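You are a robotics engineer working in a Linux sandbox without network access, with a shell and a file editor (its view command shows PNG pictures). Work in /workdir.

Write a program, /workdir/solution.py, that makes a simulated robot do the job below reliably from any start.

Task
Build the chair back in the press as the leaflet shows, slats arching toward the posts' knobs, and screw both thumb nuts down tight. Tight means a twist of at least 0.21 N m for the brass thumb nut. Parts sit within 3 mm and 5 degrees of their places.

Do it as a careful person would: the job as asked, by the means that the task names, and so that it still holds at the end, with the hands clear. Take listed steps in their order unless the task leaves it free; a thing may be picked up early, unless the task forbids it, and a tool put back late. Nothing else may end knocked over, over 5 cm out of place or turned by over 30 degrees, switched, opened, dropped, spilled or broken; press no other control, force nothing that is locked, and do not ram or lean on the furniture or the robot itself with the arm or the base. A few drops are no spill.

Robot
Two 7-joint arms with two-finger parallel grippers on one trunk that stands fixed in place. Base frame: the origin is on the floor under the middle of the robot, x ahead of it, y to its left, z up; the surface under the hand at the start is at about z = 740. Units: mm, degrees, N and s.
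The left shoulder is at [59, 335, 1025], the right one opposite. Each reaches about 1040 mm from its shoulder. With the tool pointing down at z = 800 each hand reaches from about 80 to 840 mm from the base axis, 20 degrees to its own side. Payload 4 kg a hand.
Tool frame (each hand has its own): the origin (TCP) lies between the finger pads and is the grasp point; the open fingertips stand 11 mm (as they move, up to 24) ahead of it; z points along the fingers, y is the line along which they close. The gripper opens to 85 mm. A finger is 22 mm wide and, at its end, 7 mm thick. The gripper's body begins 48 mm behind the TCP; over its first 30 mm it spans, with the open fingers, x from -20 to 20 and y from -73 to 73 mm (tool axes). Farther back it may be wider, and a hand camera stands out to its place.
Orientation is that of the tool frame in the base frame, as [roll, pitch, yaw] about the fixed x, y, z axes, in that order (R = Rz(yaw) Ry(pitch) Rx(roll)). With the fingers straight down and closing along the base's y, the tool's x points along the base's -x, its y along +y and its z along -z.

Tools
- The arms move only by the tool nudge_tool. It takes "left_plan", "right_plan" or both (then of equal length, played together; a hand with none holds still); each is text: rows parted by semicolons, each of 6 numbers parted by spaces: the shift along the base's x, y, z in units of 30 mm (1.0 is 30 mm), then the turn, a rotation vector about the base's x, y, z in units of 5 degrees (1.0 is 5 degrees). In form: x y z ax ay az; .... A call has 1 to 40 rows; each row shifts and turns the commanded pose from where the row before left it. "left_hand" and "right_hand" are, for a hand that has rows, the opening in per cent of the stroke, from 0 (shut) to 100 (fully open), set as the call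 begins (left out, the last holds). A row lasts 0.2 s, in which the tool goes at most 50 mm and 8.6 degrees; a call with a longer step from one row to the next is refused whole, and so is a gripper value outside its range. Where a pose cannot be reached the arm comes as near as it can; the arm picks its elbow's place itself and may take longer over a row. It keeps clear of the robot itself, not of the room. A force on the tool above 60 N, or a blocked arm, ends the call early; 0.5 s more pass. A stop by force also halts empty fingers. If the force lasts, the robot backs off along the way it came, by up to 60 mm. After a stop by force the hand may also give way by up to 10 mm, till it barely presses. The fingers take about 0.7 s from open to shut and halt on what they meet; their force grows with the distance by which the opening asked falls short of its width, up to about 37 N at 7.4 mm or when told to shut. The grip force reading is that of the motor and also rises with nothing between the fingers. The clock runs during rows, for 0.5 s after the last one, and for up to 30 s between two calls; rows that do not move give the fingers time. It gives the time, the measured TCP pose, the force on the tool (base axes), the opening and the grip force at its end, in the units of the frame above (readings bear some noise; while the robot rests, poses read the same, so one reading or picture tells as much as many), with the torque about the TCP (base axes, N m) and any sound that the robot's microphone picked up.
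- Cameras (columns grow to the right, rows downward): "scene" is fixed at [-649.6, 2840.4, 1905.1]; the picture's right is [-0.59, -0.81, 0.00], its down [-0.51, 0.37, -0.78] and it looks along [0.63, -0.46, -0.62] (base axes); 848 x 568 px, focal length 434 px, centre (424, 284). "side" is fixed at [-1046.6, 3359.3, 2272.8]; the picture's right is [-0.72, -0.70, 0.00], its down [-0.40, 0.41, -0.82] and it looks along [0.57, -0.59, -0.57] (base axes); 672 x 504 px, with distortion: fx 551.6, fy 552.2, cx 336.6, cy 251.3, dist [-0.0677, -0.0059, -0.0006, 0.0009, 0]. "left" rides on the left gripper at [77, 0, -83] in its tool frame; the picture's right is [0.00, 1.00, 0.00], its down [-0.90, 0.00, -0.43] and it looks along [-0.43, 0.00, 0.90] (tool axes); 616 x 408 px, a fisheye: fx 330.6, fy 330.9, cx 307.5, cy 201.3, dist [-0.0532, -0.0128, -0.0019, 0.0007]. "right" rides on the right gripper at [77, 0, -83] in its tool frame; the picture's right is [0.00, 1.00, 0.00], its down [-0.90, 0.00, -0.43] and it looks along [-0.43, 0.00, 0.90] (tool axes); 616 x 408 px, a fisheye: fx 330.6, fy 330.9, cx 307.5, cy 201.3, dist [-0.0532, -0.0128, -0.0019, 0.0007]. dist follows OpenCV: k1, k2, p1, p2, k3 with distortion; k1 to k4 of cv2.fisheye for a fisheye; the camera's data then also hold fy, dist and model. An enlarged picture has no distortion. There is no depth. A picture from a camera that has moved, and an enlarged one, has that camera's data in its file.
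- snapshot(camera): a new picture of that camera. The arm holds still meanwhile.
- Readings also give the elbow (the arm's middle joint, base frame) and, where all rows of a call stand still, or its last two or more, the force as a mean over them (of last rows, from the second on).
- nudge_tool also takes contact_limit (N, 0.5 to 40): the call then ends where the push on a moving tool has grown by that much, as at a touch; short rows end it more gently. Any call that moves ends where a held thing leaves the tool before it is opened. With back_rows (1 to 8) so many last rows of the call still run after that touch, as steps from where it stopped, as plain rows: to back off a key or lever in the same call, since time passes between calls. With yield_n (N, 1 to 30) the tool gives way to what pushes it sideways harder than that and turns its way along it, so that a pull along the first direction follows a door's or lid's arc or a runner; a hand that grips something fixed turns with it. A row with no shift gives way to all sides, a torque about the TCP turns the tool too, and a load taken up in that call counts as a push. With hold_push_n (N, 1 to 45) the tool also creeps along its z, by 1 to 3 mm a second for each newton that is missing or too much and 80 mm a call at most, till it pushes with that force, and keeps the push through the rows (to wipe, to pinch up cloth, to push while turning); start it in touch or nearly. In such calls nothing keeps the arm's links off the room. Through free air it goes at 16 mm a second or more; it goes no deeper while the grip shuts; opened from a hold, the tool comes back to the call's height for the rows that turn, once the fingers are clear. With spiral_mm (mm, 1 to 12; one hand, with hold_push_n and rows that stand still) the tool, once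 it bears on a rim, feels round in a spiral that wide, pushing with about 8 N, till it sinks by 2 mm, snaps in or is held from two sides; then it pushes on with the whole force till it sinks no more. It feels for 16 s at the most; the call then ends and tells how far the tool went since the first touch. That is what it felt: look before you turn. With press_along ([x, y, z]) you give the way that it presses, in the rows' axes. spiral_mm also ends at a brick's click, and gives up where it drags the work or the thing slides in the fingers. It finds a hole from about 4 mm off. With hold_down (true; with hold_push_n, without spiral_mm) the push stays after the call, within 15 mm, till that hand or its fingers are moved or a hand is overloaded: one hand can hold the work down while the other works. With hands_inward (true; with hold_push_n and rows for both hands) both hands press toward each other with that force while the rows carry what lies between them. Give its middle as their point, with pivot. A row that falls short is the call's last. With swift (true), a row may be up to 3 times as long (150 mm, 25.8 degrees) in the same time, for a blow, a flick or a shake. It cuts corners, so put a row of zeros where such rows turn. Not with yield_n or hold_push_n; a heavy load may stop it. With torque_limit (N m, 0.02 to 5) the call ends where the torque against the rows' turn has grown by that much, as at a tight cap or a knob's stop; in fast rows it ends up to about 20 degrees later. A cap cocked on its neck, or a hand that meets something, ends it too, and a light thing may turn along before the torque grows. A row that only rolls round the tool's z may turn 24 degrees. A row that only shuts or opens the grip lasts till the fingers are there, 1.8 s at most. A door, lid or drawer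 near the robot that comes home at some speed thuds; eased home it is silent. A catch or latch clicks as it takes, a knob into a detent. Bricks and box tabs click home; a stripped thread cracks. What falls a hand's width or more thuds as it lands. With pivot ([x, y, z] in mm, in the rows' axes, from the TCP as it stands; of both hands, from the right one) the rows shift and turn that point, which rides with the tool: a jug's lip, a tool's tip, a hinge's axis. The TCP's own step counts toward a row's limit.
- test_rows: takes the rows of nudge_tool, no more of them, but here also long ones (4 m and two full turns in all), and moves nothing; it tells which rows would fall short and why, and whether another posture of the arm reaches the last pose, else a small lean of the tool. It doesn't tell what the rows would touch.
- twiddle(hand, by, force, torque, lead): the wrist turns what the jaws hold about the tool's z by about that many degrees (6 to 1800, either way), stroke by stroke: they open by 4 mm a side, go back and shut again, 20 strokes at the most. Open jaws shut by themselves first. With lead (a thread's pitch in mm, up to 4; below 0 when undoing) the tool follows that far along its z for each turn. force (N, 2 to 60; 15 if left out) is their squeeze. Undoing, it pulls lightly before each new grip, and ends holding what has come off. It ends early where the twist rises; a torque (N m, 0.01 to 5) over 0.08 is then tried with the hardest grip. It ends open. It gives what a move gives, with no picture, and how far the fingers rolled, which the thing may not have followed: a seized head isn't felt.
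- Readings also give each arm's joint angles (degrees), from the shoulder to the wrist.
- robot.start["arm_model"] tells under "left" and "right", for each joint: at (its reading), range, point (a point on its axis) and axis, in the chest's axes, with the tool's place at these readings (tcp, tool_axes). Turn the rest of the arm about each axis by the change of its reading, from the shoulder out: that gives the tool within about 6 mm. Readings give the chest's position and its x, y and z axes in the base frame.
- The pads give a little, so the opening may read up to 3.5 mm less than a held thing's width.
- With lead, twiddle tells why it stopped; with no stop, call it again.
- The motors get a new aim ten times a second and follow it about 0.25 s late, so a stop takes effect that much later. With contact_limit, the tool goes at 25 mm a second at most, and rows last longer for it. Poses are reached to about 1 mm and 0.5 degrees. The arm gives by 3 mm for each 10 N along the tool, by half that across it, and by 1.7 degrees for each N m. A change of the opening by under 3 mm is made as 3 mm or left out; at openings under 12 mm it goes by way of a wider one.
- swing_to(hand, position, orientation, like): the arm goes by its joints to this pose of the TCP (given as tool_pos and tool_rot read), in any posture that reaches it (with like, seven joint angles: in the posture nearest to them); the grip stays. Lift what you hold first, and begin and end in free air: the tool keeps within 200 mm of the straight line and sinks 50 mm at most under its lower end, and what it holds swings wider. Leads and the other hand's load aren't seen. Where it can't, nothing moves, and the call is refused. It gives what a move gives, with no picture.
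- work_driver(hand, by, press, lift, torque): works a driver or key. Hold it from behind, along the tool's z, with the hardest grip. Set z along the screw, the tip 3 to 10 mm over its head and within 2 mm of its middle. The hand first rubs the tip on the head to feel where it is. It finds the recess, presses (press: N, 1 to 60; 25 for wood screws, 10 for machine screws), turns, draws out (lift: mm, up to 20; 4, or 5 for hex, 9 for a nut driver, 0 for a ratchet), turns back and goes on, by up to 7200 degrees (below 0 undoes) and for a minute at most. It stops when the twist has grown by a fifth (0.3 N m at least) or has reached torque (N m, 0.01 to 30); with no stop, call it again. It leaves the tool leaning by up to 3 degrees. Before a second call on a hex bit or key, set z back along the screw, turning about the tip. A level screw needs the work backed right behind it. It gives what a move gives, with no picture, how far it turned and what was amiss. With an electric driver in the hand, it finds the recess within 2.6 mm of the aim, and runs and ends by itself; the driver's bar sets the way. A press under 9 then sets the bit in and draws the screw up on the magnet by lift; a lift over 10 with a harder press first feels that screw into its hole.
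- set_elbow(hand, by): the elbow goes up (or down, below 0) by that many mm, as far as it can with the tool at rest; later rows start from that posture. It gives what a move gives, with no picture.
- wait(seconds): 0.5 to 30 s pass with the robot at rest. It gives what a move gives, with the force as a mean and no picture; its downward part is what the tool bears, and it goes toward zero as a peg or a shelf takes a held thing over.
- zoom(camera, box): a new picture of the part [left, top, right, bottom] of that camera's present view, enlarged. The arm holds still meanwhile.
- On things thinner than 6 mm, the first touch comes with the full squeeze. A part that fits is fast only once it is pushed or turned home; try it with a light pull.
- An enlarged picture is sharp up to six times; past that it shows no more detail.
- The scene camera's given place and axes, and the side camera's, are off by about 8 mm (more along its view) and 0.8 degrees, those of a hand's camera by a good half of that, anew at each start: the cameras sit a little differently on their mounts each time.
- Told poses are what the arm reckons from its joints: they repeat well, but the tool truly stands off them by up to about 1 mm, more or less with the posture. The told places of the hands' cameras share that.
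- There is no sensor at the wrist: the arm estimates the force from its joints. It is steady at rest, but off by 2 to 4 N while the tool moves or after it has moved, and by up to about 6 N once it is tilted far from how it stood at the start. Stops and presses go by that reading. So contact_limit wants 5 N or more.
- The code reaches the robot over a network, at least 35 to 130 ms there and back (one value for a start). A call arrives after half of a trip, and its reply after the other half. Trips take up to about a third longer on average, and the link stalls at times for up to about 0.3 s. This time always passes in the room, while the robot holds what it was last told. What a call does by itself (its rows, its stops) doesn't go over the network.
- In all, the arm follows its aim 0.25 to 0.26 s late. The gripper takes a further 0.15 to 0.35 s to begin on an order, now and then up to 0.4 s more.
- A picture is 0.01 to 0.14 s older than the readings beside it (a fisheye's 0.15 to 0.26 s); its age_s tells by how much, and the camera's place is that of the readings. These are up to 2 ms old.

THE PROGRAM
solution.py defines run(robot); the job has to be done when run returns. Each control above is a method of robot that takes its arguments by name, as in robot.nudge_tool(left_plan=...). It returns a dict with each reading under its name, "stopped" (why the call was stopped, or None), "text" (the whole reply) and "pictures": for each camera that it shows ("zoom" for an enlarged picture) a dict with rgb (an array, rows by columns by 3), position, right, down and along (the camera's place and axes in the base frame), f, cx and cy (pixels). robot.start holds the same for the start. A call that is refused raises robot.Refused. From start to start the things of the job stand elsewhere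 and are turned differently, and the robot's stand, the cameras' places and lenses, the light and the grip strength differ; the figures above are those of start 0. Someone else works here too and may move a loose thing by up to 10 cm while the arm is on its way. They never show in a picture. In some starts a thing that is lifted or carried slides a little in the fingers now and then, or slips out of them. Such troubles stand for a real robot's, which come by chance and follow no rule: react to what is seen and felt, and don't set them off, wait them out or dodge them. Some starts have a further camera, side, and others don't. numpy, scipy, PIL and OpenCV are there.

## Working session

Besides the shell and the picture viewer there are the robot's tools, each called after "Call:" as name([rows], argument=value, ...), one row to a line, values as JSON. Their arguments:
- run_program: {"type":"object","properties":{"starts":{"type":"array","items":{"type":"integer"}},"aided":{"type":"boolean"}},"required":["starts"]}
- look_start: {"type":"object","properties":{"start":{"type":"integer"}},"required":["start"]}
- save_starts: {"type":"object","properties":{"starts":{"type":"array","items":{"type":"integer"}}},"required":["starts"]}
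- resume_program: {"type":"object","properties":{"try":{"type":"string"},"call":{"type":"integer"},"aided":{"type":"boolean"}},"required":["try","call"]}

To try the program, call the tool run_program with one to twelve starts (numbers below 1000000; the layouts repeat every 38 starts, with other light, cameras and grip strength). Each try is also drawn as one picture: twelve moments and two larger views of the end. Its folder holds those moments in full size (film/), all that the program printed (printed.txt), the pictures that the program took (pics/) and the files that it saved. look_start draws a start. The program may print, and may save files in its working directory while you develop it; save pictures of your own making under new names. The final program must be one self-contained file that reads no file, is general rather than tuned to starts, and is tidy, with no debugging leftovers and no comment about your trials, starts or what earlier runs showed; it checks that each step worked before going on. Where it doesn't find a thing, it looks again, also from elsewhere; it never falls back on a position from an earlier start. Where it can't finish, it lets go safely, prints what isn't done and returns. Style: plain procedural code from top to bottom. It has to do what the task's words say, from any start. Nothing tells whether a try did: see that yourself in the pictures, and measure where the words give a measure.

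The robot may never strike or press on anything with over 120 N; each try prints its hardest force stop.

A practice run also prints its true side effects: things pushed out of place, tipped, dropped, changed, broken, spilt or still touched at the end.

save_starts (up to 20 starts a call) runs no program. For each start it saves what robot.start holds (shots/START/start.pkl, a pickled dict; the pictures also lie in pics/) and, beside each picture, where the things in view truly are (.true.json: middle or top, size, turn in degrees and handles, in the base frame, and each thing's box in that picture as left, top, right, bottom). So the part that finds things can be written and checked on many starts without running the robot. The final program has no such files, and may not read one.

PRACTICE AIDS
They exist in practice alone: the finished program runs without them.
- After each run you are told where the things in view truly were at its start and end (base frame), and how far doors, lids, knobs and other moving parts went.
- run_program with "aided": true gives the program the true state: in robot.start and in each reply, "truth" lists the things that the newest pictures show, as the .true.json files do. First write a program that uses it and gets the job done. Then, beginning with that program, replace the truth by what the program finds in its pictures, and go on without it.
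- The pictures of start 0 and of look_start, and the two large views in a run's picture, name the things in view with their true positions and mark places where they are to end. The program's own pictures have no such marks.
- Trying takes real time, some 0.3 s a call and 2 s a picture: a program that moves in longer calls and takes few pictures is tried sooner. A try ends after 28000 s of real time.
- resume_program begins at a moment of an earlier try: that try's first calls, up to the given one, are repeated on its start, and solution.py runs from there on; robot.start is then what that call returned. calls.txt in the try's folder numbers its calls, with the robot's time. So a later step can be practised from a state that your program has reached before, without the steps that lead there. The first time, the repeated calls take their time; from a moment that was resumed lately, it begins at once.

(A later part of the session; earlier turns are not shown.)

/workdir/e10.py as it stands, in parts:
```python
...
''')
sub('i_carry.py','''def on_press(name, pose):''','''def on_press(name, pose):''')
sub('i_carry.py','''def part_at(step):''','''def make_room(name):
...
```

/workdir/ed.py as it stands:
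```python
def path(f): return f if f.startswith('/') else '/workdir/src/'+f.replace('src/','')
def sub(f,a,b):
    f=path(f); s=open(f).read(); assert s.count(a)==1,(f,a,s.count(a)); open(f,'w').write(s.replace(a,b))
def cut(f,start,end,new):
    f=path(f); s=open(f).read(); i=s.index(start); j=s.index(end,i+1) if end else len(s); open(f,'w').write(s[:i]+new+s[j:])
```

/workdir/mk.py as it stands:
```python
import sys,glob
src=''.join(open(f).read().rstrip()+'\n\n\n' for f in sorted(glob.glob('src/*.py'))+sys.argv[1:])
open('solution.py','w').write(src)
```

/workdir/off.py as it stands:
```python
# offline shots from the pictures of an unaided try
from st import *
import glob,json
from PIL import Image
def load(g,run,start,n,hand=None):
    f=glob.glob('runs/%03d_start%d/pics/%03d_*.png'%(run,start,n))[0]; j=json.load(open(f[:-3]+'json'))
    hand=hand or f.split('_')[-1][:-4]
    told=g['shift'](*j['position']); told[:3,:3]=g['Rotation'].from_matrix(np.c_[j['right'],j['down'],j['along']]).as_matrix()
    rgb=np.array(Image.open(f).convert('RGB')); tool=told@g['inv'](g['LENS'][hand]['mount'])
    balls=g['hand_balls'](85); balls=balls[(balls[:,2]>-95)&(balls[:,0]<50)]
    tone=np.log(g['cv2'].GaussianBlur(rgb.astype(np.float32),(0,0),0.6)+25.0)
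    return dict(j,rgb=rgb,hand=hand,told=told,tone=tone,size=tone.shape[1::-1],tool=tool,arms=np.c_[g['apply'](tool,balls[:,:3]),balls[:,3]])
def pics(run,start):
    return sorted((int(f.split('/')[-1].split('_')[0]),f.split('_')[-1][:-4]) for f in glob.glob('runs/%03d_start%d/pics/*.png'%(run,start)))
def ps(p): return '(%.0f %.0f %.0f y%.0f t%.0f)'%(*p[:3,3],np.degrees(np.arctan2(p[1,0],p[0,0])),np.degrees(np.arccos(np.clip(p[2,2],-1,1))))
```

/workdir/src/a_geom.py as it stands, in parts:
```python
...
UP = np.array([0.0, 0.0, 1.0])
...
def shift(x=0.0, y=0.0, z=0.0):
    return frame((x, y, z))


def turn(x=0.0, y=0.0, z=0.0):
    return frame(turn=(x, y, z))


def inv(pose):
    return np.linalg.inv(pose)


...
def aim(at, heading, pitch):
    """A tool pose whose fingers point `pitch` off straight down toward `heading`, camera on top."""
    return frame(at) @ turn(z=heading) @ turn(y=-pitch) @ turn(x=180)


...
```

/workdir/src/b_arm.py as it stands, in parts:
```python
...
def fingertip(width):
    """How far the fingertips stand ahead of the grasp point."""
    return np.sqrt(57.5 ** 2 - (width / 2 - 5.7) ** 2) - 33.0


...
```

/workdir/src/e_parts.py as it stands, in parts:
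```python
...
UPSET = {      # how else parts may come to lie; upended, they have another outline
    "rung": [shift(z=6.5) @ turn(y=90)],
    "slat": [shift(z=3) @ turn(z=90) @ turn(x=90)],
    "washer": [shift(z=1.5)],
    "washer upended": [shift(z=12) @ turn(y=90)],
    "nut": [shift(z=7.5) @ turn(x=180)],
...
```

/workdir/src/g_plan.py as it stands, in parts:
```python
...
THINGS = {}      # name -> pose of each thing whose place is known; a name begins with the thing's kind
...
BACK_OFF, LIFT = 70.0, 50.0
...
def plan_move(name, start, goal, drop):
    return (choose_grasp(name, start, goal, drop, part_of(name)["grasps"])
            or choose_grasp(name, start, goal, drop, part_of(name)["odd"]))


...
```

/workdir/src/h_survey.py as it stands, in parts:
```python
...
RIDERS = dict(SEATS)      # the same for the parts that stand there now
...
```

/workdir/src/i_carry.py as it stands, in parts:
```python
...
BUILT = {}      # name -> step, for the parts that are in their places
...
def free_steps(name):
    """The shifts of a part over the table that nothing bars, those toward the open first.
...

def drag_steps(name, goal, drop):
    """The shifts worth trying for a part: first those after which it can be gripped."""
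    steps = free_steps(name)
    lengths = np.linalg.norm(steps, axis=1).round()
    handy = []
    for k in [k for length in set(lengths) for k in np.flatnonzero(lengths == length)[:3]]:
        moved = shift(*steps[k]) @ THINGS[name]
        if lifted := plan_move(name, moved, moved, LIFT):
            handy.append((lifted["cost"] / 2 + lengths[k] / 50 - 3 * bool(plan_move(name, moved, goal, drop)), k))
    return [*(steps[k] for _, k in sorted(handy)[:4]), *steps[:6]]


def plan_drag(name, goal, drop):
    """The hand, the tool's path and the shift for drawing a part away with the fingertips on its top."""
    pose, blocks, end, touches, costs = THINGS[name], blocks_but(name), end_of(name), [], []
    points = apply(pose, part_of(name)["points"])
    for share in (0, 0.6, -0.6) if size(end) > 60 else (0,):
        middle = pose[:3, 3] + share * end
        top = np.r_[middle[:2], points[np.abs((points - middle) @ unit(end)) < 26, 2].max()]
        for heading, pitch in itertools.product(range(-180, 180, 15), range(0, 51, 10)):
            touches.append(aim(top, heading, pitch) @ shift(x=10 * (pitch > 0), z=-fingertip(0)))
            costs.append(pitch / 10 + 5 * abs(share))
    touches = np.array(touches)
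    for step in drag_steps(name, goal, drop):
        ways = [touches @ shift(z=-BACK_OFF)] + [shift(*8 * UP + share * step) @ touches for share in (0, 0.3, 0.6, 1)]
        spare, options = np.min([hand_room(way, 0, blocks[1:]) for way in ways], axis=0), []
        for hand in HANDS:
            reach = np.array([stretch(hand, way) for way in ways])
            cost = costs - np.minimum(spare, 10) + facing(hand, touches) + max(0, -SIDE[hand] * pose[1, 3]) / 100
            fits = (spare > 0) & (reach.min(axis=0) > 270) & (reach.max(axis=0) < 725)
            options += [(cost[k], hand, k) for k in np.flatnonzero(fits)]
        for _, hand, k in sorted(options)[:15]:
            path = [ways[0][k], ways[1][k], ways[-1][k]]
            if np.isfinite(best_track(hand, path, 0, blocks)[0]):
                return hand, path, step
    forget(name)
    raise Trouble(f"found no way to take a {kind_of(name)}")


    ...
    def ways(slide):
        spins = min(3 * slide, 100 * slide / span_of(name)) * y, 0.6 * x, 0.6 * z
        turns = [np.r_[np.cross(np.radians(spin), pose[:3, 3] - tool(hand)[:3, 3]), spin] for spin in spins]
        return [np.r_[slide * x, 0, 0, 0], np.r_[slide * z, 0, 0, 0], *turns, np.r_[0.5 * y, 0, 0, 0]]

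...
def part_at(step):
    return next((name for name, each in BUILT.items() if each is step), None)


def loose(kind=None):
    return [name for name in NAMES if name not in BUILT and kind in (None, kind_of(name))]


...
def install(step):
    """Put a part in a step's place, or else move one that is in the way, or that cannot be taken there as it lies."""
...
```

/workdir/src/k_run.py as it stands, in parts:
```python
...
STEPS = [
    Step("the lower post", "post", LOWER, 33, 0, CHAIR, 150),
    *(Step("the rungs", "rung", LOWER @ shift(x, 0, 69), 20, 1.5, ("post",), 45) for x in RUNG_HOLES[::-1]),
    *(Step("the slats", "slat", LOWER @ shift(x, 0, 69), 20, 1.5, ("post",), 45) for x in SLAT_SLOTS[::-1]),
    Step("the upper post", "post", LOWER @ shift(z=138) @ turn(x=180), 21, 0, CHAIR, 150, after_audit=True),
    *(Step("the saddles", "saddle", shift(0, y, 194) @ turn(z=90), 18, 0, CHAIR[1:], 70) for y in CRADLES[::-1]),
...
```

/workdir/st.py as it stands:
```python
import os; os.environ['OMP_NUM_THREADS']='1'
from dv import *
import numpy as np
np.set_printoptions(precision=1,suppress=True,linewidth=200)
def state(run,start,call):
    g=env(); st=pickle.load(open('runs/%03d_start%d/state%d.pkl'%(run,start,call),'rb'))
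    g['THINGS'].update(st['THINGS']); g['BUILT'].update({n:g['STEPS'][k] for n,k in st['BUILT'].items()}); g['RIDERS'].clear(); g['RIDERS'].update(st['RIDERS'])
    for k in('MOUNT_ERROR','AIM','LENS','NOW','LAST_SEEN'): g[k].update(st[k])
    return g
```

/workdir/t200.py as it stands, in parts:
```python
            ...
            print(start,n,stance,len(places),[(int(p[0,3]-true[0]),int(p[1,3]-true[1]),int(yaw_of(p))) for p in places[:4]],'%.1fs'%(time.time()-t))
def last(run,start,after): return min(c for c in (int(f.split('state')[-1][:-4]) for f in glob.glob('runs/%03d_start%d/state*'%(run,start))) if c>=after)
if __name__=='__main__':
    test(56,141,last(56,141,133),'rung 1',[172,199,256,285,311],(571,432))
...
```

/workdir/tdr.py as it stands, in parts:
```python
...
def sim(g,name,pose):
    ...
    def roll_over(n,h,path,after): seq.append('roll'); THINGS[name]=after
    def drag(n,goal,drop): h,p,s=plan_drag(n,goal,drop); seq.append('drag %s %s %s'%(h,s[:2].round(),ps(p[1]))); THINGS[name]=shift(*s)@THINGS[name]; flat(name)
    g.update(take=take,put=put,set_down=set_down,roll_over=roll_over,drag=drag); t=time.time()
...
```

```bash
cd /workdir && cat > t201.py <<'E'
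from off import *
import time,sys
def sim(g,name,pose):
    globals().update(g); THINGS[name]=pose; seq=[]
    step=next(s for s in STEPS if not part_at(s))
    class Done(Exception): pass
    def take(plan): g['HELD'].update(plan); seq.append('%s %s c%.1f'%(plan['name'],plan['hand'],plan['cost']))
    def put(step): seq.append('put'); raise Done
    def set_down(goal,w): seq.append('stop'+ps(inv(THINGS['press'])@goal)); THINGS[g['HELD']['name']]=goal
    def roll_over(n,h,path,after): seq.append('roll'); THINGS[n]=after
    def drag(n,goal,drop): h,p,s=plan_drag(n,goal,drop); seq.append('drag %s %s'%(h,s[:2].round())); THINGS[name]=shift(*s)@THINGS[name]
    g.update(take=take,put=put,set_down=set_down,roll_over=roll_over,drag=drag,forget=lambda n:None); t=time.time()
    try:
        for _ in range(8): install(step)
    except Done: pass
    except Trouble as e: seq.append('TROUBLE '+str(e))
    return seq,'%.0fs'%(time.time()-t)
def built(g,names):
    globals().update(g)
    for m,step in zip(names,STEPS[1:]): RIDERS.pop(m,None); THINGS[m]=THINGS['press']@step.place; BUILT[m]=step
def first(run,start): return sorted(int(f.split('state')[-1][:-4]) for f in glob.glob('runs/%03d_start%d/state*'%(run,start)))[1]
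if __name__=='__main__':
  rng=np.random.default_rng(int(sys.argv[1]))
  for start in map(int,sys.argv[2:]):
    for kind in ('rung','slat'):
        g=state(56,start,first(56,start)); names=['rung 0','rung 1','rung 2','slat 0','slat 1'][:2 if kind=='rung' else 5]; built(g,names); name=kind+' 2'; RIDERS.pop(name)
        P=THINGS['press']; rel=lambda n:(inv(P)@THINGS[n])[:2,3].round()
        b=inv(P)@THINGS['bar']; y=rng.uniform(-150,150); edge=b[0,3]+15+(y-b[1,3])*b[0,0]/b[1,0]
        x=rng.choice([edge+7,-47]) if kind=='rung' else (edge-39.5)/2-6
        pose=P@shift(x,y,0)@turn(z=90 if kind=='rung' else -90)@UPSET[kind][0]
        print(start,kind,'press',P[:2,3].round(),'bar',rel('bar'),'post',[rel(n) for n in loose('post')],'at',round(x),round(y),*sim(g,name,pose),flush=True)
E
python3 t201.py 1 130 141 148 149 151 > v/o1.txt 2>&1 & python3 t201.py 2 152 153 154 155 156 > v/o2.txt 2>&1; wait; cat v/o1.txt v/o2.txt
```

```text
130 rung press [603. -40.] bar [-117.   20.] post [array([-180.,   26.])] at -47 4 ['drag right [-24.  14.]', 'rung 2 right c5.8', 'put'] 47s
130 slat press [603. -40.] bar [-117.   20.] post [array([-180.,   26.])] at -76 -107 ['slat 2 left c9.4', 'put'] 1s
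141 rung press [703. -40.] bar [-93.  16.] post [array([-151.,  -36.])] at -47 135 ['bar right c1.2', 'stop(-275 120 10 y90 t0)', 'drag left [-28.   0.]', 'rung 2 left c7.0', 'put'] 52s
141 slat press [703. -40.] bar [-93.  16.] post [array([-151.,  -36.])] at -65 -56 ['bar right c2.0', 'stop(-275 120 10 y90 t0)', 'slat 2 left c11.4', 'stop(-150 240 3 y80 t90)', 'slat 2 right c7.8', 'put'] 7s
148 rung press [703.  10.] bar [-105.  -12.] post [array([-182.,  -19.])] at -84 -23 ['bar left c2.1', 'stop(-275 -30 10 y-90 t0)', 'rung 2 left c6.0', 'put'] 5s
148 slat press [703.  10.] bar [-105.  -12.] post [array([-182.,  -19.])] at -71 -27 ['slat 2 left c10.9', 'stop(-275 60 3 y180 t90)', 'slat 2 right c6.7', 'put'] 3s
149 rung press [703.  10.] bar [-94.  43.] post [array([-161.,  -43.])] at -47 15 ['drag left [-14.  -4.]', 'rung 2 right c8.2', 'put'] 23s
149 slat press [703.  10.] bar [-94.  43.] post [array([-161.,  -43.])] at -68 -142 ['bar left c1.7', 'stop(-275 90 10 y-90 t0)', 'slat 2 left c8.0', 'put'] 7s
151 rung press [703.  10.] bar [-99.  -3.] post [array([-190.,  -52.])] at -47 76 ['bar left c1.9', 'stop(-275 180 10 y-90 t0)', 'drag left [-27.  -7.]', 'rung 2 right c6.4', 'put'] 74s
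151 slat press [703.  10.] bar [-99.  -3.] post [array([-190.,  -52.])] at -71 -51 ['slat 2 left c10.5', 'stop(-275 60 3 y180 t90)', 'slat 2 left c7.0', 'put'] 3s
152 rung press [603.  10.] bar [-82.  18.] post [array([-184.,   83.])] at -57 -72 ['bar left c1.6', 'stop(-275 90 10 y-90 t0)', 'drag right [-14.   4.]', 'rung 2 right c8.9', 'put'] 80s
152 slat press [603.  10.] bar [-82.  18.] post [array([-184.,   83.])] at -61 94 ['bar left c2.3', 'stop(-275 90 10 y-90 t0)', 'drag left [-24. -14.]', 'slat 2 left c5.9', 'put'] 56s
153 rung press [803. -40.] bar [-113.  -48.] post [array([-298.,  283.]), array([-179.,  -62.])] at -91 -122 ['roll', 'post 0 left c7.6', 'put'] 4s
153 slat press [803. -40.] bar [-113.  -48.] post [array([-298.,  283.]), array([-179.,  -62.])] at -74 30 ['roll', 'post 0 left c7.6', 'put'] 4s
154 rung press [702.  10.] bar [-70.   3.] post [array([-130.,  -32.])] at -47 69 ['bar right c6.3', 'stop(-300 0 10 y-90 t0)', 'drag left [-27.  -7.]', 'rung 2 right c6.0', 'put'] 47s
154 slat press [702.  10.] bar [-70.   3.] post [array([-130.,  -32.])] at -54 -133 ['bar right c5.1', 'stop(-300 0 10 y-90 t0)', 'drag right [-24.  14.]', 'slat 2 left c7.4', 'put'] 26s
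155 rung press [703.  10.] bar [-125.  -28.] post [array([-180.,  -24.])] at -103 -68 ['bar left c6.9', 'stop(-300 -0 10 y-90 t0)', 'rung 2 left c5.8', 'put'] 5s
155 slat press [703.  10.] bar [-125.  -28.] post [array([-180.,  -24.])] at -80 47 ['slat 2 left c7.8', 'put'] 1s
156 rung press [753. -41.] bar [-92. -15.] post [array([-159.,   -8.])] at -71 19 ['bar right c10.1', 'stop(-275 0 10 y90 t0)', 'rung 2 right c6.1', 'put'] 4s
156 slat press [753. -41.] bar [-92. -15.] post [array([-159.,   -8.])] at -64 -20 ['bar right c2.8', 'stop(-275 0 10 y90 t0)', 'drag right [-14.   4.]', 'slat 2 left c7.6', 'put'] 41s
```

```bash
cd /workdir && cat > e11.py <<'E'
from ed import *
cut('i_carry.py','def drag_steps(','def plan_drag(','''def drag_steps(name, goal, drop):
    """The shifts worth trying for a part: first the shortest ones after which it can be gripped."""
    steps, handy = free_steps(name), []
    lengths = np.linalg.norm(steps, axis=1).round()
    for length in sorted(set(lengths)):
        for step in steps[lengths == length][:3] if len(handy) < 4 else ():
            moved = shift(*step) @ THINGS[name]
            if lifted := plan_move(name, moved, moved, LIFT):
                handy.append((lifted["cost"] / 2 + length / 30 - 3 * bool(plan_move(name, moved, goal, drop)), step))
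    return [*(step for _, step in sorted(handy, key=lambda each: each[0])), *steps[:6]]


''')
sub('i_carry.py','''        for heading, pitch in itertools.product(range(-180, 180, 15), range(0, 51, 10)):
            touches.append(aim(top, heading, pitch) @ shift(x=10 * (pitch > 0), z=-fingertip(0)))
            costs.append(pitch / 10 + 5 * abs(share))
''','''        for heading, pitch, aside in itertools.product(range(-180, 180, 15), range(0, 51, 10), (0, 5, -5)):
            touches.append(aim(top, heading, pitch) @ shift(10 * (pitch > 0), aside, -fingertip(0)))
            costs.append(pitch / 10 + 5 * abs(share) + abs(aside) / 2)
''')
sub('i_carry.py','''        ways = [touches @ shift(z=-BACK_OFF)] + [shift(*8 * UP + share * step) @ touches for share in (0, 0.3, 0.6, 1)]
''','''        ways = [touches @ shift(z=-BACK_OFF)] + [shift(*share * step) @ touches for share in (0, 0.3, 0.6, 1)]
''')
sub('i_carry.py','''            cost = costs - np.minimum(spare, 10) + facing''','''            cost = costs - 2 * np.minimum(spare, 4) + facing''')
sub('i_carry.py','''            path = [ways[0][k], ways[1][k], ways[-1][k]]
''','''            path = [shift(z=8) @ way[k] for way in (ways[0], ways[1], ways[-1])]
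''')
E
python3 e11.py; python3 fin.py | head -3; sed -i "s/seq.append('drag %s %s'%(h,s\[:2\].round()))/seq.append('drag %s %s %s'%(h,s[:2].round(),ps(inv(THINGS['press'])@p[1])))/" t201.py; python3 t201.py 1 130 141 148 149 151 > v/o1.txt 2>&1 & python3 t201.py 2 152 153 154 155 156 > v/o2.txt 2>&1; wait; cat v/o1.txt v/o2.txt | grep -E 'drag|TROUB' | sed 's/press.*at /at /'
```

```text
unused top: ['run']
2402 lines; longest 120
['print(f"Setback with {len(BUILT)} of {len(STEPS)} parts in place: {trouble}.")', 'print(f"Not done: {\', \'.join([*left, \'tightening the nuts\'])} ({trouble}).")', 'print("The chair back is in the press and both thumb nuts are tight.")']
130 rung at -47 4 ['drag left [-24.  14.] (-52 4 45 y-90 t180)', 'rung 2 right c5.8', 'put'] 21s
141 rung at -47 135 ['bar right c1.2', 'stop(-275 120 10 y90 t0)', 'drag left [-28.   0.] (-53 176 46 y180 t170)', 'rung 2 left c7.0', 'put'] 24s
149 rung at -47 15 ['drag right [-14.  -4.] (-52 16 47 y90 t160)', 'rung 2 right c8.2', 'put'] 19s
151 rung at -47 76 ['bar left c1.9', 'stop(-275 180 10 y-90 t0)', 'drag left [-27.  -7.] (-53 78 47 y-75 t150)', 'rung 2 right c6.4', 'put'] 30s
152 rung at -57 -72 ['bar left c1.6', 'stop(-275 90 10 y-90 t0)', 'drag right [-14.   4.] (-57 -72 45 y30 t180)', 'rung 2 right c8.9', 'put'] 35s
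152 slat at 2 left c5.9', 'put'] 24s
154 rung at -47 69 ['bar right c6.3', 'stop(-300 0 10 y-90 t0)', 'drag left [-27.  -7.] (-52 69 45 y-90 t180)', 'rung 2 right c6.0', 'put'] 25s
154 slat at 2 left c7.4', 'put'] 20s
156 slat at 2 left c7.6', 'put'] 21s
```

```bash
cd /workdir && python3 mk.py x1.py && tail -3 solution.py | head -1
```

```text
STOP_AFTER=7; MAXCALL=750
```

Call:
run_program(starts=[141,155,148,154,152,156,149,157,158,159,160,161], aided=true)

```text
start 141: the program ran to its end; ended at 1027 s after 750 calls; force stops 0; side effects: none; picture: runs/057_start141/film.png
truly, at the start (base frame, mm): ash chair post middle [455.0, 35.0, 754.0], turned -98.0 degrees; ash chair post middle [552.0, -75.0, 754.0], turned -92.0 degrees; short oak rung middle [550.0, 364.0, 818.0], turned -66.0 degrees; short oak rung middle [600.0, 387.0, 818.0], turned -66.0 degrees; short oak rung middle [650.0, 409.0, 818.0], turned -66.0 degrees; arched cherry slat middle [579.0, 298.0, 818.0], turned -66.0 degrees; arched cherry slat middle [629.0, 321.0, 818.0], turned -66.0 degrees; arched cherry slat middle [680.0, 343.0, 818.0], turned -66.0 degrees; walnut saddle block middle [489.0, -269.0, 752.0], turned 6.0 degrees; walnut saddle block middle [576.0, -326.0, 752.0], turned -127.0 degrees; press bar middle [611.0, -24.0, 750.0], turned -91.0 degrees; steel washer middle [740.0, -360.0, 756.0], turned -81.0 degrees; steel washer middle [751.0, -429.0, 756.0], turned -81.0 degrees; brass thumb nut middle [589.0, -416.0, 747.0], turned 161.0 degrees; brass thumb nut middle [524.0, -399.0, 747.0], turned -178.0 degrees; parts block middle [614.0, 356.0, 751.0], turned -66.0 degrees
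truly, at the end (base frame, mm): ash chair post middle [703.0, -47.0, 782.0], turned -90.0 degrees; ash chair post middle [552.0, -75.0, 754.0], turned -92.0 degrees; short oak rung middle [703.0, 60.0, 851.0], turned -90.0 degrees; short oak rung middle [703.0, 120.0, 851.0], turned -33.0 degrees; short oak rung middle [703.0, 0.0, 851.0], turned -105.0 degrees; arched cherry slat middle [703.0, -191.0, 851.0], turned -90.0 degrees; arched cherry slat middle [629.0, 321.0, 818.0], turned -68.0 degrees; arched cherry slat middle [680.0, -34.0, 787.0], turned -96.0 degrees; walnut saddle block middle [489.0, -269.0, 752.0], turned 6.0 degrees; walnut saddle block middle [576.0, -326.0, 752.0], turned -127.0 degrees; press bar middle [611.0, -24.0, 750.0], turned -91.0 degrees; steel washer middle [740.0, -360.0, 756.0], turned -81.0 degrees; steel washer middle [751.0, -429.0, 756.0], turned -81.0 degrees; brass thumb nut middle [589.0, -416.0, 747.0], turned 161.0 degrees; brass thumb nut middle [524.0, -399.0, 747.0], turned -178.0 degrees; washer rest middle [745.0, -395.0, 747.0], turned -81.0 degrees
Setback with 2 of 15 parts in place: dropped.
Setback with 3 of 15 parts in place: dropped.
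Setback with 4 of 15 parts in place: the slat is not where it was.
Setback with 5 of 15 parts in place: dropped.

start 155: the program ran to its end; ended at 705 s after 469 calls; force stops 0; side effects: none; picture: runs/057_start155/film.png
truly, at the start (base frame, mm): ash chair post middle [454.0, 49.0, 754.0], turned -96.0 degrees; ash chair post middle [523.0, -13.0, 754.0], turned -91.0 degrees; short oak rung middle [462.0, 393.0, 818.0], turned -68.0 degrees; short oak rung middle [513.0, 413.0, 818.0], turned -68.0 degrees; short oak rung middle [564.0, 434.0, 818.0], turned -68.0 degrees; arched cherry slat middle [489.0, 326.0, 818.0], turned -68.0 degrees; arched cherry slat middle [540.0, 347.0, 818.0], turned -68.0 degrees; arched cherry slat middle [591.0, 367.0, 818.0], turned -68.0 degrees; walnut saddle block middle [503.0, -277.0, 752.0], turned -51.0 degrees; walnut saddle block middle [501.0, -353.0, 752.0], turned 95.0 degrees; press bar middle [579.0, -18.0, 750.0], turned -90.0 degrees; steel washer middle [658.0, -326.0, 756.0], turned -95.0 degrees; steel washer middle [652.0, -395.0, 756.0], turned -95.0 degrees; brass thumb nut middle [730.0, -393.0, 747.0], turned 175.0 degrees; brass thumb nut middle [577.0, -347.0, 747.0], turned -102.0 degrees
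truly, at the end (base frame, mm): ash chair post middle [703.0, 3.0, 782.0], turned -90.0 degrees; ash chair post middle [523.0, -13.0, 754.0], turned -91.0 degrees; short oak rung middle [703.0, 110.0, 851.0], turned -60.0 degrees; short oak rung middle [703.0, 50.0, 851.0], turned -106.0 degrees; short oak rung middle [703.0, 169.0, 851.0], turned -150.0 degrees; arched cherry slat middle [703.0, -141.0, 851.0], turned -90.0 degrees; arched cherry slat middle [703.0, -21.0, 851.0], turned -90.0 degrees; arched cherry slat middle [703.0, -82.0, 851.0], turned -90.0 degrees; walnut saddle block middle [503.0, -277.0, 752.0], turned -51.0 degrees; walnut saddle block middle [501.0, -353.0, 752.0], turned 95.0 degrees; press bar middle [579.0, -18.0, 750.0], turned -90.0 degrees; steel washer middle [658.0, -326.0, 756.0], turned -95.0 degrees; steel washer middle [652.0, -395.0, 756.0], turned -95.0 degrees; brass thumb nut middle [730.0, -393.0, 747.0], turned 175.0 degrees; brass thumb nut middle [577.0, -347.0, 747.0], turned -102.0 degrees; washer rest middle [655.0, -361.0, 747.0], turned -95.0 degrees
Setback with 1 of 15 parts in place: dropped.
Setback with 3 of 15 parts in place: dropped.
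Setback with 6 of 15 parts in place: dropped.

start 148: the program ran to its end; ended at 1075 s after 770 calls; force stops 0; side effects: none; picture: runs/057_start148/film.png
truly, at the start (base frame, mm): ash chair post middle [462.0, 22.0, 754.0], turned -94.0 degrees; ash chair post middle [521.0, -8.0, 754.0], turned -90.0 degrees; short oak rung middle [453.0, 387.0, 818.0], turned -89.0 degrees; short oak rung middle [508.0, 388.0, 818.0], turned -89.0 degrees; short oak rung middle [563.0, 389.0, 818.0], turned -89.0 degrees; arched cherry slat middle [455.0, 315.0, 818.0], turned -89.0 degrees; arched cherry slat middle [510.0, 316.0, 818.0], turned -89.0 degrees; arched cherry slat middle [565.0, 317.0, 818.0], turned -89.0 degrees; walnut saddle block middle [438.0, -364.0, 752.0], turned 108.0 degrees; walnut saddle block middle [525.0, -410.0, 752.0], turned -147.0 degrees; press bar middle [598.0, -2.0, 750.0], turned -94.0 degrees; steel washer middle [616.0, -309.0, 756.0], turned -75.0 degrees; steel washer middle [634.0, -377.0, 756.0], turned -75.0 degrees; brass thumb nut middle [508.0, -332.0, 747.0], turned -125.0 degrees; brass thumb nut middle [812.0, -408.0, 747.0], turned 90.0 degrees; parts block middle [509.0, 355.0, 751.0], turned -89.0 degrees
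truly, at the end (base frame, mm): ash chair post middle [703.0, 2.0, 782.0], turned -90.0 degrees; ash chair post middle [521.0, -8.0, 754.0], turned -90.0 degrees; short oak rung middle [703.0, 110.0, 851.0], turned -90.0 degrees; short oak rung middle [703.0, 49.0, 851.0], turned -120.0 degrees; short oak rung middle [703.0, 169.0, 851.0], turned -31.0 degrees; arched cherry slat middle [461.0, 304.0, 819.0], turned -89.0 degrees; arched cherry slat middle [510.0, 316.0, 818.0], turned -89.0 degrees; arched cherry slat middle [703.0, -142.0, 851.0], turned -90.0 degrees; walnut saddle block middle [438.0, -364.0, 752.0], turned 108.0 degrees; press bar middle [579.0, -10.0, 750.0], turned -92.0 degrees; steel washer middle [616.0, -309.0, 756.0], turned -75.0 degrees; steel washer middle [634.0, -377.0, 756.0], turned -75.0 degrees; brass thumb nut middle [508.0, -332.0, 747.0], turned -125.0 degrees; brass thumb nut middle [812.0, -408.0, 747.0], turned 90.0 degrees; washer rest middle [625.0, -343.0, 747.0], turned -75.0 degrees; leaflet middle [899.0, -129.0, 873.0], turned -85.0 degrees
Setback with 1 of 15 parts in place: dropped.
Setback with 3 of 15 parts in place: dropped.
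Setback with 3 of 15 parts in place: the rung slipped out of the fingers.
Setback with 5 of 15 parts in place: the slat slipped out of the fingers.

start 154: the program ran to its end; ended at 690 s after 448 calls; force stops 0; side effects: none; picture: runs/057_start154/film.png
truly, at the start (base frame, mm): ash chair post middle [465.0, -40.0, 754.0], turned 95.0 degrees; ash chair post middle [573.0, -22.0, 754.0], turned -89.0 degrees; short oak rung middle [454.0, 403.0, 818.0], turned -93.0 degrees; short oak rung middle [509.0, 401.0, 818.0], turned -93.0 degrees; short oak rung middle [564.0, 398.0, 818.0], turned -93.0 degrees; arched cherry slat middle [450.0, 332.0, 818.0], turned -93.0 degrees; arched cherry slat middle [505.0, 329.0, 818.0], turned -93.0 degrees; arched cherry slat middle [560.0, 326.0, 818.0], turned -93.0 degrees; walnut saddle block middle [416.0, -373.0, 752.0], turned 2.0 degrees; walnut saddle block middle [472.0, -301.0, 752.0], turned -94.0 degrees; press bar middle [634.0, 12.0, 750.0], turned -91.0 degrees; steel washer middle [670.0, -331.0, 756.0], turned -102.0 degrees; steel washer middle [656.0, -400.0, 756.0], turned -102.0 degrees; brass thumb nut middle [503.0, -415.0, 747.0], turned 46.0 degrees; brass thumb nut middle [569.0, -384.0, 747.0], turned -174.0 degrees; parts block middle [507.0, 368.0, 751.0], turned -93.0 degrees
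truly, at the end (base frame, mm): ash chair post middle [703.0, 3.0, 782.0], turned -90.0 degrees; ash chair post middle [573.0, -22.0, 754.0], turned -89.0 degrees; short oak rung middle [703.0, 110.0, 851.0], turned -135.0 degrees; short oak rung middle [703.0, 170.0, 851.0], turned 0.0 degrees; short oak rung middle [703.0, 50.0, 851.0], turned -165.0 degrees; arched cherry slat middle [703.0, -81.0, 851.0], turned -90.0 degrees; arched cherry slat middle [703.0, -22.0, 851.0], turned -90.0 degrees; arched cherry slat middle [703.0, -142.0, 851.0], turned -90.0 degrees; walnut saddle block middle [416.0, -373.0, 752.0], turned 2.0 degrees; walnut saddle block middle [472.0, -301.0, 752.0], turned -94.0 degrees; press bar middle [634.0, 12.0, 750.0], turned -91.0 degrees; steel washer middle [670.0, -331.0, 756.0], turned -102.0 degrees; steel washer middle [656.0, -400.0, 756.0], turned -102.0 degrees; brass thumb nut middle [503.0, -415.0, 747.0], turned 46.0 degrees; brass thumb nut middle [569.0, -384.0, 747.0], turned -174.0 degrees; washer rest middle [663.0, -366.0, 747.0], turned -102.0 degrees
Setback with 2 of 15 parts in place: dropped.
Setback with 3 of 15 parts in place: dropped.
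Setback with 6 of 15 parts in place: dropped.
Setback with 6 of 15 parts in place: could not get hold of the slat.

start 152: the program ran to its end; ended at 1010 s after 728 calls; force stops 0; side effects: none; picture: runs/057_start152/film.png
truly, at the start (base frame, mm): ash chair post middle [361.0, -34.0, 754.0], turned -92.0 degrees; ash chair post middle [419.0, 93.0, 754.0], turned -89.0 degrees; short oak rung middle [450.0, 454.0, 818.0], turned -90.0 degrees; short oak rung middle [505.0, 454.0, 818.0], turned -90.0 degrees; short oak rung middle [560.0, 454.0, 818.0], turned -90.0 degrees; arched cherry slat middle [451.0, 382.0, 818.0], turned -90.0 degrees; arched cherry slat middle [506.0, 382.0, 818.0], turned -90.0 degrees; arched cherry slat middle [561.0, 382.0, 818.0], turned -90.0 degrees; walnut saddle block middle [436.0, -351.0, 752.0], turned -29.0 degrees; walnut saddle block middle [341.0, -377.0, 752.0], turned -174.0 degrees; press bar middle [521.0, 27.0, 750.0], turned -88.0 degrees; steel washer middle [621.0, -319.0, 756.0], turned -107.0 degrees; steel washer middle [601.0, -386.0, 756.0], turned -107.0 degrees; brass thumb nut middle [357.0, -292.0, 747.0], turned -87.0 degrees; brass thumb nut middle [414.0, -417.0, 747.0], turned -67.0 degrees; washer rest middle [611.0, -352.0, 747.0], turned -107.0 degrees
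truly, at the end (base frame, mm): ash chair post middle [603.0, 3.0, 782.0], turned -90.0 degrees; ash chair post middle [478.0, -36.0, 754.0], turned 90.0 degrees; short oak rung middle [603.0, 110.0, 851.0], turned -135.0 degrees; short oak rung middle [603.0, 170.0, 851.0], turned -104.0 degrees; short oak rung middle [603.0, 50.0, 851.0], turned -104.0 degrees; arched cherry slat middle [603.0, -81.0, 851.0], turned -90.0 degrees; arched cherry slat middle [603.0, -21.0, 851.0], turned -90.0 degrees; arched cherry slat middle [603.0, -141.0, 851.0], turned -90.0 degrees; walnut saddle block middle [436.0, -351.0, 752.0], turned -29.0 degrees; walnut saddle block middle [341.0, -377.0, 752.0], turned -174.0 degrees; press bar middle [327.0, 40.0, 750.0], turned -90.0 degrees; steel washer middle [621.0, -319.0, 756.0], turned -107.0 degrees; steel washer middle [601.0, -386.0, 756.0], turned -107.0 degrees; brass thumb nut middle [357.0, -292.0, 747.0], turned -87.0 degrees; brass thumb nut middle [414.0, -417.0, 747.0], turned -67.0 degrees; parts block middle [505.0, 422.0, 751.0], turned -89.0 degrees
Setback with 2 of 15 parts in place: dropped.
Setback with 3 of 15 parts in place: dropped.
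Setback with 5 of 15 parts in place: dropped.
Setback with 6 of 15 parts in place: could not get hold of the slat.

start 156: the program ran to its end; ended at 683 s after 437 calls; force stops 0; side effects: none; picture: runs/057_start156/film.png
truly, at the start (base frame, mm): ash chair post middle [485.0, -1.0, 754.0], turned -88.0 degrees; ash chair post middle [593.0, -47.0, 754.0], turned -91.0 degrees; short oak rung middle [565.0, 401.0, 818.0], turned -120.0 degrees; short oak rung middle [613.0, 374.0, 818.0], turned -120.0 degrees; short oak rung middle [661.0, 347.0, 818.0], turned -120.0 degrees; arched cherry slat middle [529.0, 339.0, 818.0], turned -120.0 degrees; arched cherry slat middle [577.0, 311.0, 818.0], turned -120.0 degrees; arched cherry slat middle [625.0, 284.0, 818.0], turned -120.0 degrees; walnut saddle block middle [873.0, -462.0, 752.0], turned -132.0 degrees; walnut saddle block middle [625.0, -392.0, 752.0], turned -90.0 degrees; press bar middle [661.0, -56.0, 750.0], turned -88.0 degrees; steel washer middle [728.0, -367.0, 756.0], turned -98.0 degrees; steel washer middle [719.0, -436.0, 756.0], turned -98.0 degrees; brass thumb nut middle [594.0, -328.0, 747.0], turned 54.0 degrees; brass thumb nut middle [507.0, -468.0, 747.0], turned -125.0 degrees
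truly, at the end (base frame, mm): ash chair post middle [753.0, -47.0, 782.0], turned -90.0 degrees; ash chair post middle [479.0, 5.0, 754.0], turned 90.0 degrees; short oak rung middle [753.0, 60.0, 851.0], turned -180.0 degrees; short oak rung middle [753.0, 0.0, 851.0], turned -120.0 degrees; short oak rung middle [753.0, 120.0, 851.0], turned 104.0 degrees; arched cherry slat middle [753.0, -71.0, 851.0], turned -90.0 degrees; arched cherry slat middle [753.0, -131.0, 851.0], turned -90.0 degrees; arched cherry slat middle [753.0, -191.0, 851.0], turned -90.0 degrees; walnut saddle block middle [873.0, -462.0, 752.0], turned -132.0 degrees; walnut saddle block middle [625.0, -392.0, 752.0], turned -90.0 degrees; press bar middle [661.0, -56.0, 750.0], turned -88.0 degrees; steel washer middle [728.0, -367.0, 756.0], turned -98.0 degrees; steel washer middle [719.0, -436.0, 756.0], turned -98.0 degrees; brass thumb nut middle [594.0, -328.0, 747.0], turned 54.0 degrees; brass thumb nut middle [507.0, -468.0, 747.0], turned -125.0 degrees; leaflet middle [935.0, -162.0, 873.0], turned -99.0 degrees
Setback with 1 of 15 parts in place: dropped.
Setback with 3 of 15 parts in place: dropped.
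Setback with 6 of 15 parts in place: dropped.

start 149: the program ran to its end; ended at 888 s after 549 calls; force stops 0; side effects: none; picture: runs/057_start149/film.png
truly, at the start (base frame, mm): ash chair post middle [443.0, -17.0, 754.0], turned 100.0 degrees; ash chair post middle [542.0, -32.0, 754.0], turned -90.0 degrees; short oak rung middle [543.0, 428.0, 818.0], turned -89.0 degrees; short oak rung middle [598.0, 429.0, 818.0], turned -89.0 degrees; short oak rung middle [653.0, 430.0, 818.0], turned -89.0 degrees; arched cherry slat middle [545.0, 356.0, 818.0], turned -89.0 degrees; arched cherry slat middle [600.0, 357.0, 818.0], turned -89.0 degrees; arched cherry slat middle [655.0, 358.0, 818.0], turned -89.0 degrees; walnut saddle block middle [748.0, -317.0, 752.0], turned -37.0 degrees; walnut saddle block middle [421.0, -396.0, 752.0], turned -149.0 degrees; press bar middle [610.0, 52.0, 750.0], turned -92.0 degrees; steel washer middle [598.0, -291.0, 756.0], turned -71.0 degrees; steel washer middle [621.0, -357.0, 756.0], turned -71.0 degrees; brass thumb nut middle [484.0, -301.0, 747.0], turned -109.0 degrees; brass thumb nut middle [501.0, -389.0, 747.0], turned 46.0 degrees
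truly, at the end (base frame, mm): ash chair post middle [703.0, 3.0, 782.0], turned -90.0 degrees; ash chair post middle [542.0, -32.0, 754.0], turned -90.0 degrees; short oak rung middle [703.0, 110.0, 851.0], turned -120.0 degrees; short oak rung middle [703.0, 50.0, 851.0], turned -120.0 degrees; short oak rung middle [703.0, 170.0, 851.0], turned -30.0 degrees; arched cherry slat middle [703.0, -21.0, 851.0], turned -90.0 degrees; arched cherry slat middle [703.0, -81.0, 851.0], turned -90.0 degrees; arched cherry slat middle [703.0, -141.0, 851.0], turned -90.0 degrees; walnut saddle block middle [748.0, -317.0, 752.0], turned -37.0 degrees; walnut saddle block middle [421.0, -396.0, 752.0], turned -149.0 degrees; press bar middle [428.0, 41.0, 750.0], turned -90.0 degrees; steel washer middle [598.0, -291.0, 756.0], turned -71.0 degrees; steel washer middle [621.0, -357.0, 756.0], turned -71.0 degrees; brass thumb nut middle [501.0, -389.0, 747.0], turned 46.0 degrees; parts block middle [599.0, 396.0, 751.0], turned -89.0 degrees; leaflet middle [912.0, -183.0, 873.0], turned -91.0 degrees
Setback with 1 of 15 parts in place: dropped.
Setback with 3 of 15 parts in place: dropped.
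Setback with 6 of 15 parts in place: dropped.
Setback with 6 of 15 parts in place: could not get hold of the slat.
Setback with 6 of 15 parts in place: could not get hold of the slat.

start 157: the program ran to its end; ended at 1048 s after 750 calls; force stops 0; side effects: lb rung on the floor; picture: runs/057_start157/film.png
truly, at the start (base frame, mm): ash chair post middle [468.0, -48.0, 754.0], turned -91.0 degrees; ash chair post middle [528.0, -47.0, 754.0], turned -90.0 degrees; short oak rung middle [628.0, 336.0, 818.0], turned -88.0 degrees; short oak rung middle [683.0, 337.0, 818.0], turned -88.0 degrees; short oak rung middle [738.0, 339.0, 818.0], turned -88.0 degrees; arched cherry slat middle [630.0, 264.0, 818.0], turned -88.0 degrees; arched cherry slat middle [685.0, 266.0, 818.0], turned -88.0 degrees; arched cherry slat middle [740.0, 267.0, 818.0], turned -88.0 degrees; walnut saddle block middle [542.0, -360.0, 752.0], turned 77.0 degrees; walnut saddle block middle [466.0, -348.0, 752.0], turned 120.0 degrees; press bar middle [573.0, -42.0, 750.0], turned -90.0 degrees; steel washer middle [665.0, -384.0, 756.0], turned -73.0 degrees; steel washer middle [685.0, -451.0, 756.0], turned -73.0 degrees; brass thumb nut middle [640.0, -6.0, 747.0], turned -25.0 degrees; brass thumb nut middle [777.0, -457.0, 747.0], turned -102.0 degrees
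truly, at the end (base frame, mm): ash chair post middle [703.0, -47.0, 782.0], turned -90.0 degrees; ash chair post middle [528.0, -47.0, 754.0], turned -90.0 degrees; short oak rung middle [703.0, 60.0, 851.0], turned -120.0 degrees; short oak rung middle [308.0, 68.0, 7.0], turned -118.0 degrees; short oak rung middle [703.0, 0.0, 851.0], turned -120.0 degrees; arched cherry slat middle [630.0, 264.0, 818.0], turned -88.0 degrees; arched cherry slat middle [685.0, 265.0, 818.0], turned -88.0 degrees; arched cherry slat middle [740.0, 267.0, 818.0], turned -88.0 degrees; walnut saddle block middle [542.0, -360.0, 752.0], turned 77.0 degrees; walnut saddle block middle [466.0, -348.0, 752.0], turned 120.0 degrees; press bar middle [573.0, -42.0, 750.0], turned -90.0 degrees; steel washer middle [665.0, -384.0, 756.0], turned -73.0 degrees; steel washer middle [685.0, -451.0, 756.0], turned -73.0 degrees; brass thumb nut middle [640.0, -6.0, 747.0], turned -25.0 degrees; brass thumb nut middle [777.0, -457.0, 747.0], turned -102.0 degrees
Setback with 2 of 15 parts in place: dropped.
Setback with 3 of 15 parts in place: dropped.

start 158: the program ran to its end; ended at 731 s after 478 calls; force stops 0; side effects: none; picture: runs/057_start158/film.png
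truly, at the start (base frame, mm): ash chair post middle [398.0, -19.0, 754.0], turned -85.0 degrees; ash chair post middle [488.0, -65.0, 754.0], turned -94.0 degrees; short oak rung middle [497.0, 346.0, 818.0], turned -69.0 degrees; short oak rung middle [549.0, 366.0, 818.0], turned -69.0 degrees; short oak rung middle [600.0, 385.0, 818.0], turned -69.0 degrees; arched cherry slat middle [523.0, 279.0, 818.0], turned -69.0 degrees; arched cherry slat middle [574.0, 298.0, 818.0], turned -69.0 degrees; arched cherry slat middle [626.0, 318.0, 818.0], turned -69.0 degrees; walnut saddle block middle [361.0, -285.0, 752.0], turned -178.0 degrees; walnut saddle block middle [404.0, -417.0, 752.0], turned 169.0 degrees; press bar middle [564.0, -45.0, 750.0], turned -92.0 degrees; steel washer middle [601.0, -362.0, 756.0], turned -88.0 degrees; steel washer middle [604.0, -432.0, 756.0], turned -88.0 degrees; brass thumb nut middle [427.0, -319.0, 747.0], turned 143.0 degrees; brass thumb nut middle [498.0, -391.0, 747.0], turned -171.0 degrees; parts block middle [560.0, 335.0, 751.0], turned -69.0 degrees
truly, at the end (base frame, mm): ash chair post middle [653.0, -47.0, 782.0], turned -90.0 degrees; ash chair post middle [488.0, -65.0, 754.0], turned -94.0 degrees; short oak rung middle [653.0, 60.0, 851.0], turned -74.0 degrees; short oak rung middle [653.0, 120.0, 851.0], turned 69.0 degrees; short oak rung middle [653.0, 0.0, 851.0], turned -94.0 degrees; arched cherry slat middle [653.0, -191.0, 851.0], turned -90.0 degrees; arched cherry slat middle [653.0, -131.0, 851.0], turned -90.0 degrees; arched cherry slat middle [653.0, -71.0, 851.0], turned -90.0 degrees; walnut saddle block middle [361.0, -285.0, 752.0], turned -178.0 degrees; walnut saddle block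 middle [404.0, -417.0, 752.0], turned 169.0 degrees; press bar middle [564.0, -45.0, 750.0], turned -92.0 degrees; steel washer middle [601.0, -362.0, 756.0], turned -88.0 degrees; steel washer middle [604.0, -432.0, 756.0], turned -88.0 degrees; brass thumb nut middle [427.0, -319.0, 747.0], turned 143.0 degrees; brass thumb nut middle [498.0, -391.0, 747.0], turned -171.0 degrees; washer rest middle [602.0, -397.0, 747.0], turned -88.0 degrees
Setback with 2 of 15 parts in place: dropped.
Setback with 3 of 15 parts in place: dropped.
Setback with 5 of 15 parts in place: stopped (left hand): the held thing left the tool; the commanded pose is now the measured one.
Setback with 6 of 15 parts in place: dropped.
Setback with 6 of 15 parts in place: stopped (left hand): the held thing left the tool; the commanded pose is now the measured one.

start 159: the program ran to its end; ended at 1003 s after 760 calls; force stops 0; side effects: none; picture: runs/057_start159/film.png
truly, at the start (base frame, mm): ash chair post middle [513.0, -23.0, 754.0], turned -89.0 degrees; ash chair post middle [583.0, -66.0, 754.0], turned -85.0 degrees; short oak rung middle [635.0, 447.0, 818.0], turned -99.0 degrees; short oak rung middle [689.0, 438.0, 818.0], turned -99.0 degrees; short oak rung middle [743.0, 430.0, 818.0], turned -99.0 degrees; arched cherry slat middle [623.0, 376.0, 818.0], turned -99.0 degrees; arched cherry slat middle [677.0, 367.0, 818.0], turned -99.0 degrees; arched cherry slat middle [732.0, 359.0, 818.0], turned -99.0 degrees; walnut saddle block middle [646.0, -318.0, 752.0], turned 59.0 degrees; walnut saddle block middle [554.0, -320.0, 752.0], turned 115.0 degrees; press bar middle [670.0, -4.0, 750.0], turned -90.0 degrees; steel washer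 middle [753.0, -310.0, 756.0], turned -88.0 degrees; steel washer middle [756.0, -380.0, 756.0], turned -88.0 degrees; brass thumb nut middle [462.0, -127.0, 747.0], turned 89.0 degrees; brass thumb nut middle [826.0, -294.0, 747.0], turned -55.0 degrees
truly, at the end (base frame, mm): ash chair post middle [753.0, 3.0, 782.0], turned -90.0 degrees; ash chair post middle [583.0, -66.0, 754.0], turned -85.0 degrees; short oak rung middle [625.0, 448.0, 818.0], turned -99.0 degrees; short oak rung middle [661.0, 445.0, 819.0], turned -100.0 degrees; short oak rung middle [753.0, 50.0, 851.0], turned -120.0 degrees; arched cherry slat middle [623.0, 376.0, 818.0], turned -99.0 degrees; arched cherry slat middle [677.0, 367.0, 818.0], turned -99.0 degrees; arched cherry slat middle [732.0, 359.0, 818.0], turned -99.0 degrees; walnut saddle block middle [646.0, -318.0, 752.0], turned 59.0 degrees; walnut saddle block middle [554.0, -320.0, 752.0], turned 115.0 degrees; press bar middle [670.0, -4.0, 750.0], turned -90.0 degrees; steel washer middle [753.0, -310.0, 756.0], turned -88.0 degrees; steel washer middle [756.0, -380.0, 756.0], turned -88.0 degrees; brass thumb nut middle [462.0, -127.0, 747.0], turned 89.0 degrees; brass thumb nut middle [826.0, -294.0, 747.0], turned -55.0 degrees; washer rest middle [754.0, -345.0, 747.0], turned -88.0 degrees
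Setback with 2 of 15 parts in place: dropped.

start 160: the program ran to its end; ended at 743 s after 459 calls; force stops 0; side effects: none; picture: runs/057_start160/film.png
truly, at the start (base frame, mm): ash chair post middle [370.0, -21.0, 754.0], turned -88.0 degrees; ash chair post middle [440.0, -75.0, 754.0], turned -89.0 degrees; short oak rung middle [453.0, 297.0, 818.0], turned -60.0 degrees; short oak rung middle [501.0, 324.0, 818.0], turned -60.0 degrees; short oak rung middle [548.0, 352.0, 818.0], turned -60.0 degrees; arched cherry slat middle [489.0, 235.0, 818.0], turned -60.0 degrees; arched cherry slat middle [536.0, 262.0, 818.0], turned -60.0 degrees; arched cherry slat middle [584.0, 289.0, 818.0], turned -60.0 degrees; walnut saddle block middle [411.0, -406.0, 752.0], turned 55.0 degrees; walnut saddle block middle [757.0, -498.0, 752.0], turned -99.0 degrees; press bar middle [509.0, -116.0, 750.0], turned -86.0 degrees; steel washer middle [545.0, -419.0, 756.0], turned -88.0 degrees; steel washer middle [547.0, -489.0, 756.0], turned -88.0 degrees; brass thumb nut middle [337.0, -326.0, 747.0], turned -27.0 degrees; brass thumb nut middle [382.0, -484.0, 747.0], turned -21.0 degrees; parts block middle [517.0, 296.0, 751.0], turned -60.0 degrees
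truly, at the end (base frame, mm): ash chair post middle [603.0, -97.0, 782.0], turned -90.0 degrees; ash chair post middle [440.0, -75.0, 754.0], turned -89.0 degrees; short oak rung middle [603.0, 70.0, 851.0], turned -90.0 degrees; short oak rung middle [603.0, 10.0, 851.0], turned -88.0 degrees; short oak rung middle [603.0, -50.0, 851.0], turned 128.0 degrees; arched cherry slat middle [603.0, -181.0, 851.0], turned -90.0 degrees; arched cherry slat middle [603.0, -241.0, 851.0], turned -90.0 degrees; arched cherry slat middle [603.0, -121.0, 851.0], turned -90.0 degrees; walnut saddle block middle [411.0, -406.0, 752.0], turned 55.0 degrees; walnut saddle block middle [757.0, -498.0, 752.0], turned -99.0 degrees; press bar middle [509.0, -116.0, 750.0], turned -86.0 degrees; steel washer middle [545.0, -419.0, 756.0], turned -88.0 degrees; brass thumb nut middle [337.0, -326.0, 747.0], turned -27.0 degrees; washer rest middle [546.0, -454.0, 747.0], turned -88.0 degrees; leaflet middle [822.0, -216.0, 873.0], turned -86.0 degrees; parts block middle [516.0, 295.0, 751.0], turned -59.0 degrees
Setback with 1 of 15 parts in place: dropped.
Setback with 4 of 15 parts in place: dropped.
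Setback with 5 of 15 parts in place: dropped.

start 161: the program ran to its end; ended at 1066 s after 750 calls; force stops 0; side effects: none; picture: runs/057_start161/film.png
truly, at the start (base frame, mm): ash chair post middle [376.0, -82.0, 754.0], turned -91.0 degrees; ash chair post middle [480.0, 5.0, 754.0], turned -80.0 degrees; short oak rung middle [546.0, 347.0, 818.0], turned -84.0 degrees; short oak rung middle [601.0, 352.0, 818.0], turned -84.0 degrees; short oak rung middle [656.0, 358.0, 818.0], turned -84.0 degrees; arched cherry slat middle [553.0, 275.0, 818.0], turned -84.0 degrees; arched cherry slat middle [608.0, 281.0, 818.0], turned -84.0 degrees; arched cherry slat middle [663.0, 286.0, 818.0], turned -84.0 degrees; walnut saddle block middle [471.0, -295.0, 752.0], turned 105.0 degrees; walnut saddle block middle [384.0, -367.0, 752.0], turned 162.0 degrees; press bar middle [575.0, -28.0, 750.0], turned -89.0 degrees; steel washer middle [624.0, -373.0, 756.0], turned -83.0 degrees; steel washer middle [633.0, -443.0, 756.0], turned -83.0 degrees; brass thumb nut middle [474.0, -451.0, 747.0], turned 38.0 degrees; brass thumb nut middle [539.0, -368.0, 747.0], turned 130.0 degrees
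truly, at the end (base frame, mm): ash chair post middle [653.0, -47.0, 782.0], turned -90.0 degrees; ash chair post middle [480.0, 5.0, 754.0], turned -80.0 degrees; short oak rung middle [546.0, 347.0, 818.0], turned -84.0 degrees; short oak rung middle [611.0, 289.0, 831.0], turned -87.0 degrees; short oak rung middle [653.0, 0.0, 851.0], turned -109.0 degrees; arched cherry slat middle [553.0, 275.0, 818.0], turned -84.0 degrees; arched cherry slat middle [602.0, 280.0, 818.0], turned -84.0 degrees; arched cherry slat middle [663.0, 286.0, 818.0], turned -84.0 degrees; walnut saddle block middle [471.0, -295.0, 752.0], turned 105.0 degrees; walnut saddle block middle [384.0, -367.0, 752.0], turned 162.0 degrees; press bar middle [575.0, -28.0, 750.0], turned -89.0 degrees; steel washer middle [624.0, -373.0, 756.0], turned -83.0 degrees; steel washer middle [633.0, -443.0, 756.0], turned -83.0 degrees; brass thumb nut middle [474.0, -451.0, 747.0], turned 38.0 degrees; brass thumb nut middle [539.0, -368.0, 747.0], turned 130.0 degrees; parts block middle [604.0, 319.0, 751.0], turned -84.0 degrees
Setback with 0 of 15 parts in place: stopped (right hand): the held thing left the tool; the commanded pose is now the measured one.
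Setback with 0 of 15 parts in place: the post is not where it was.
Setback with 2 of 15 parts in place: dropped.
```

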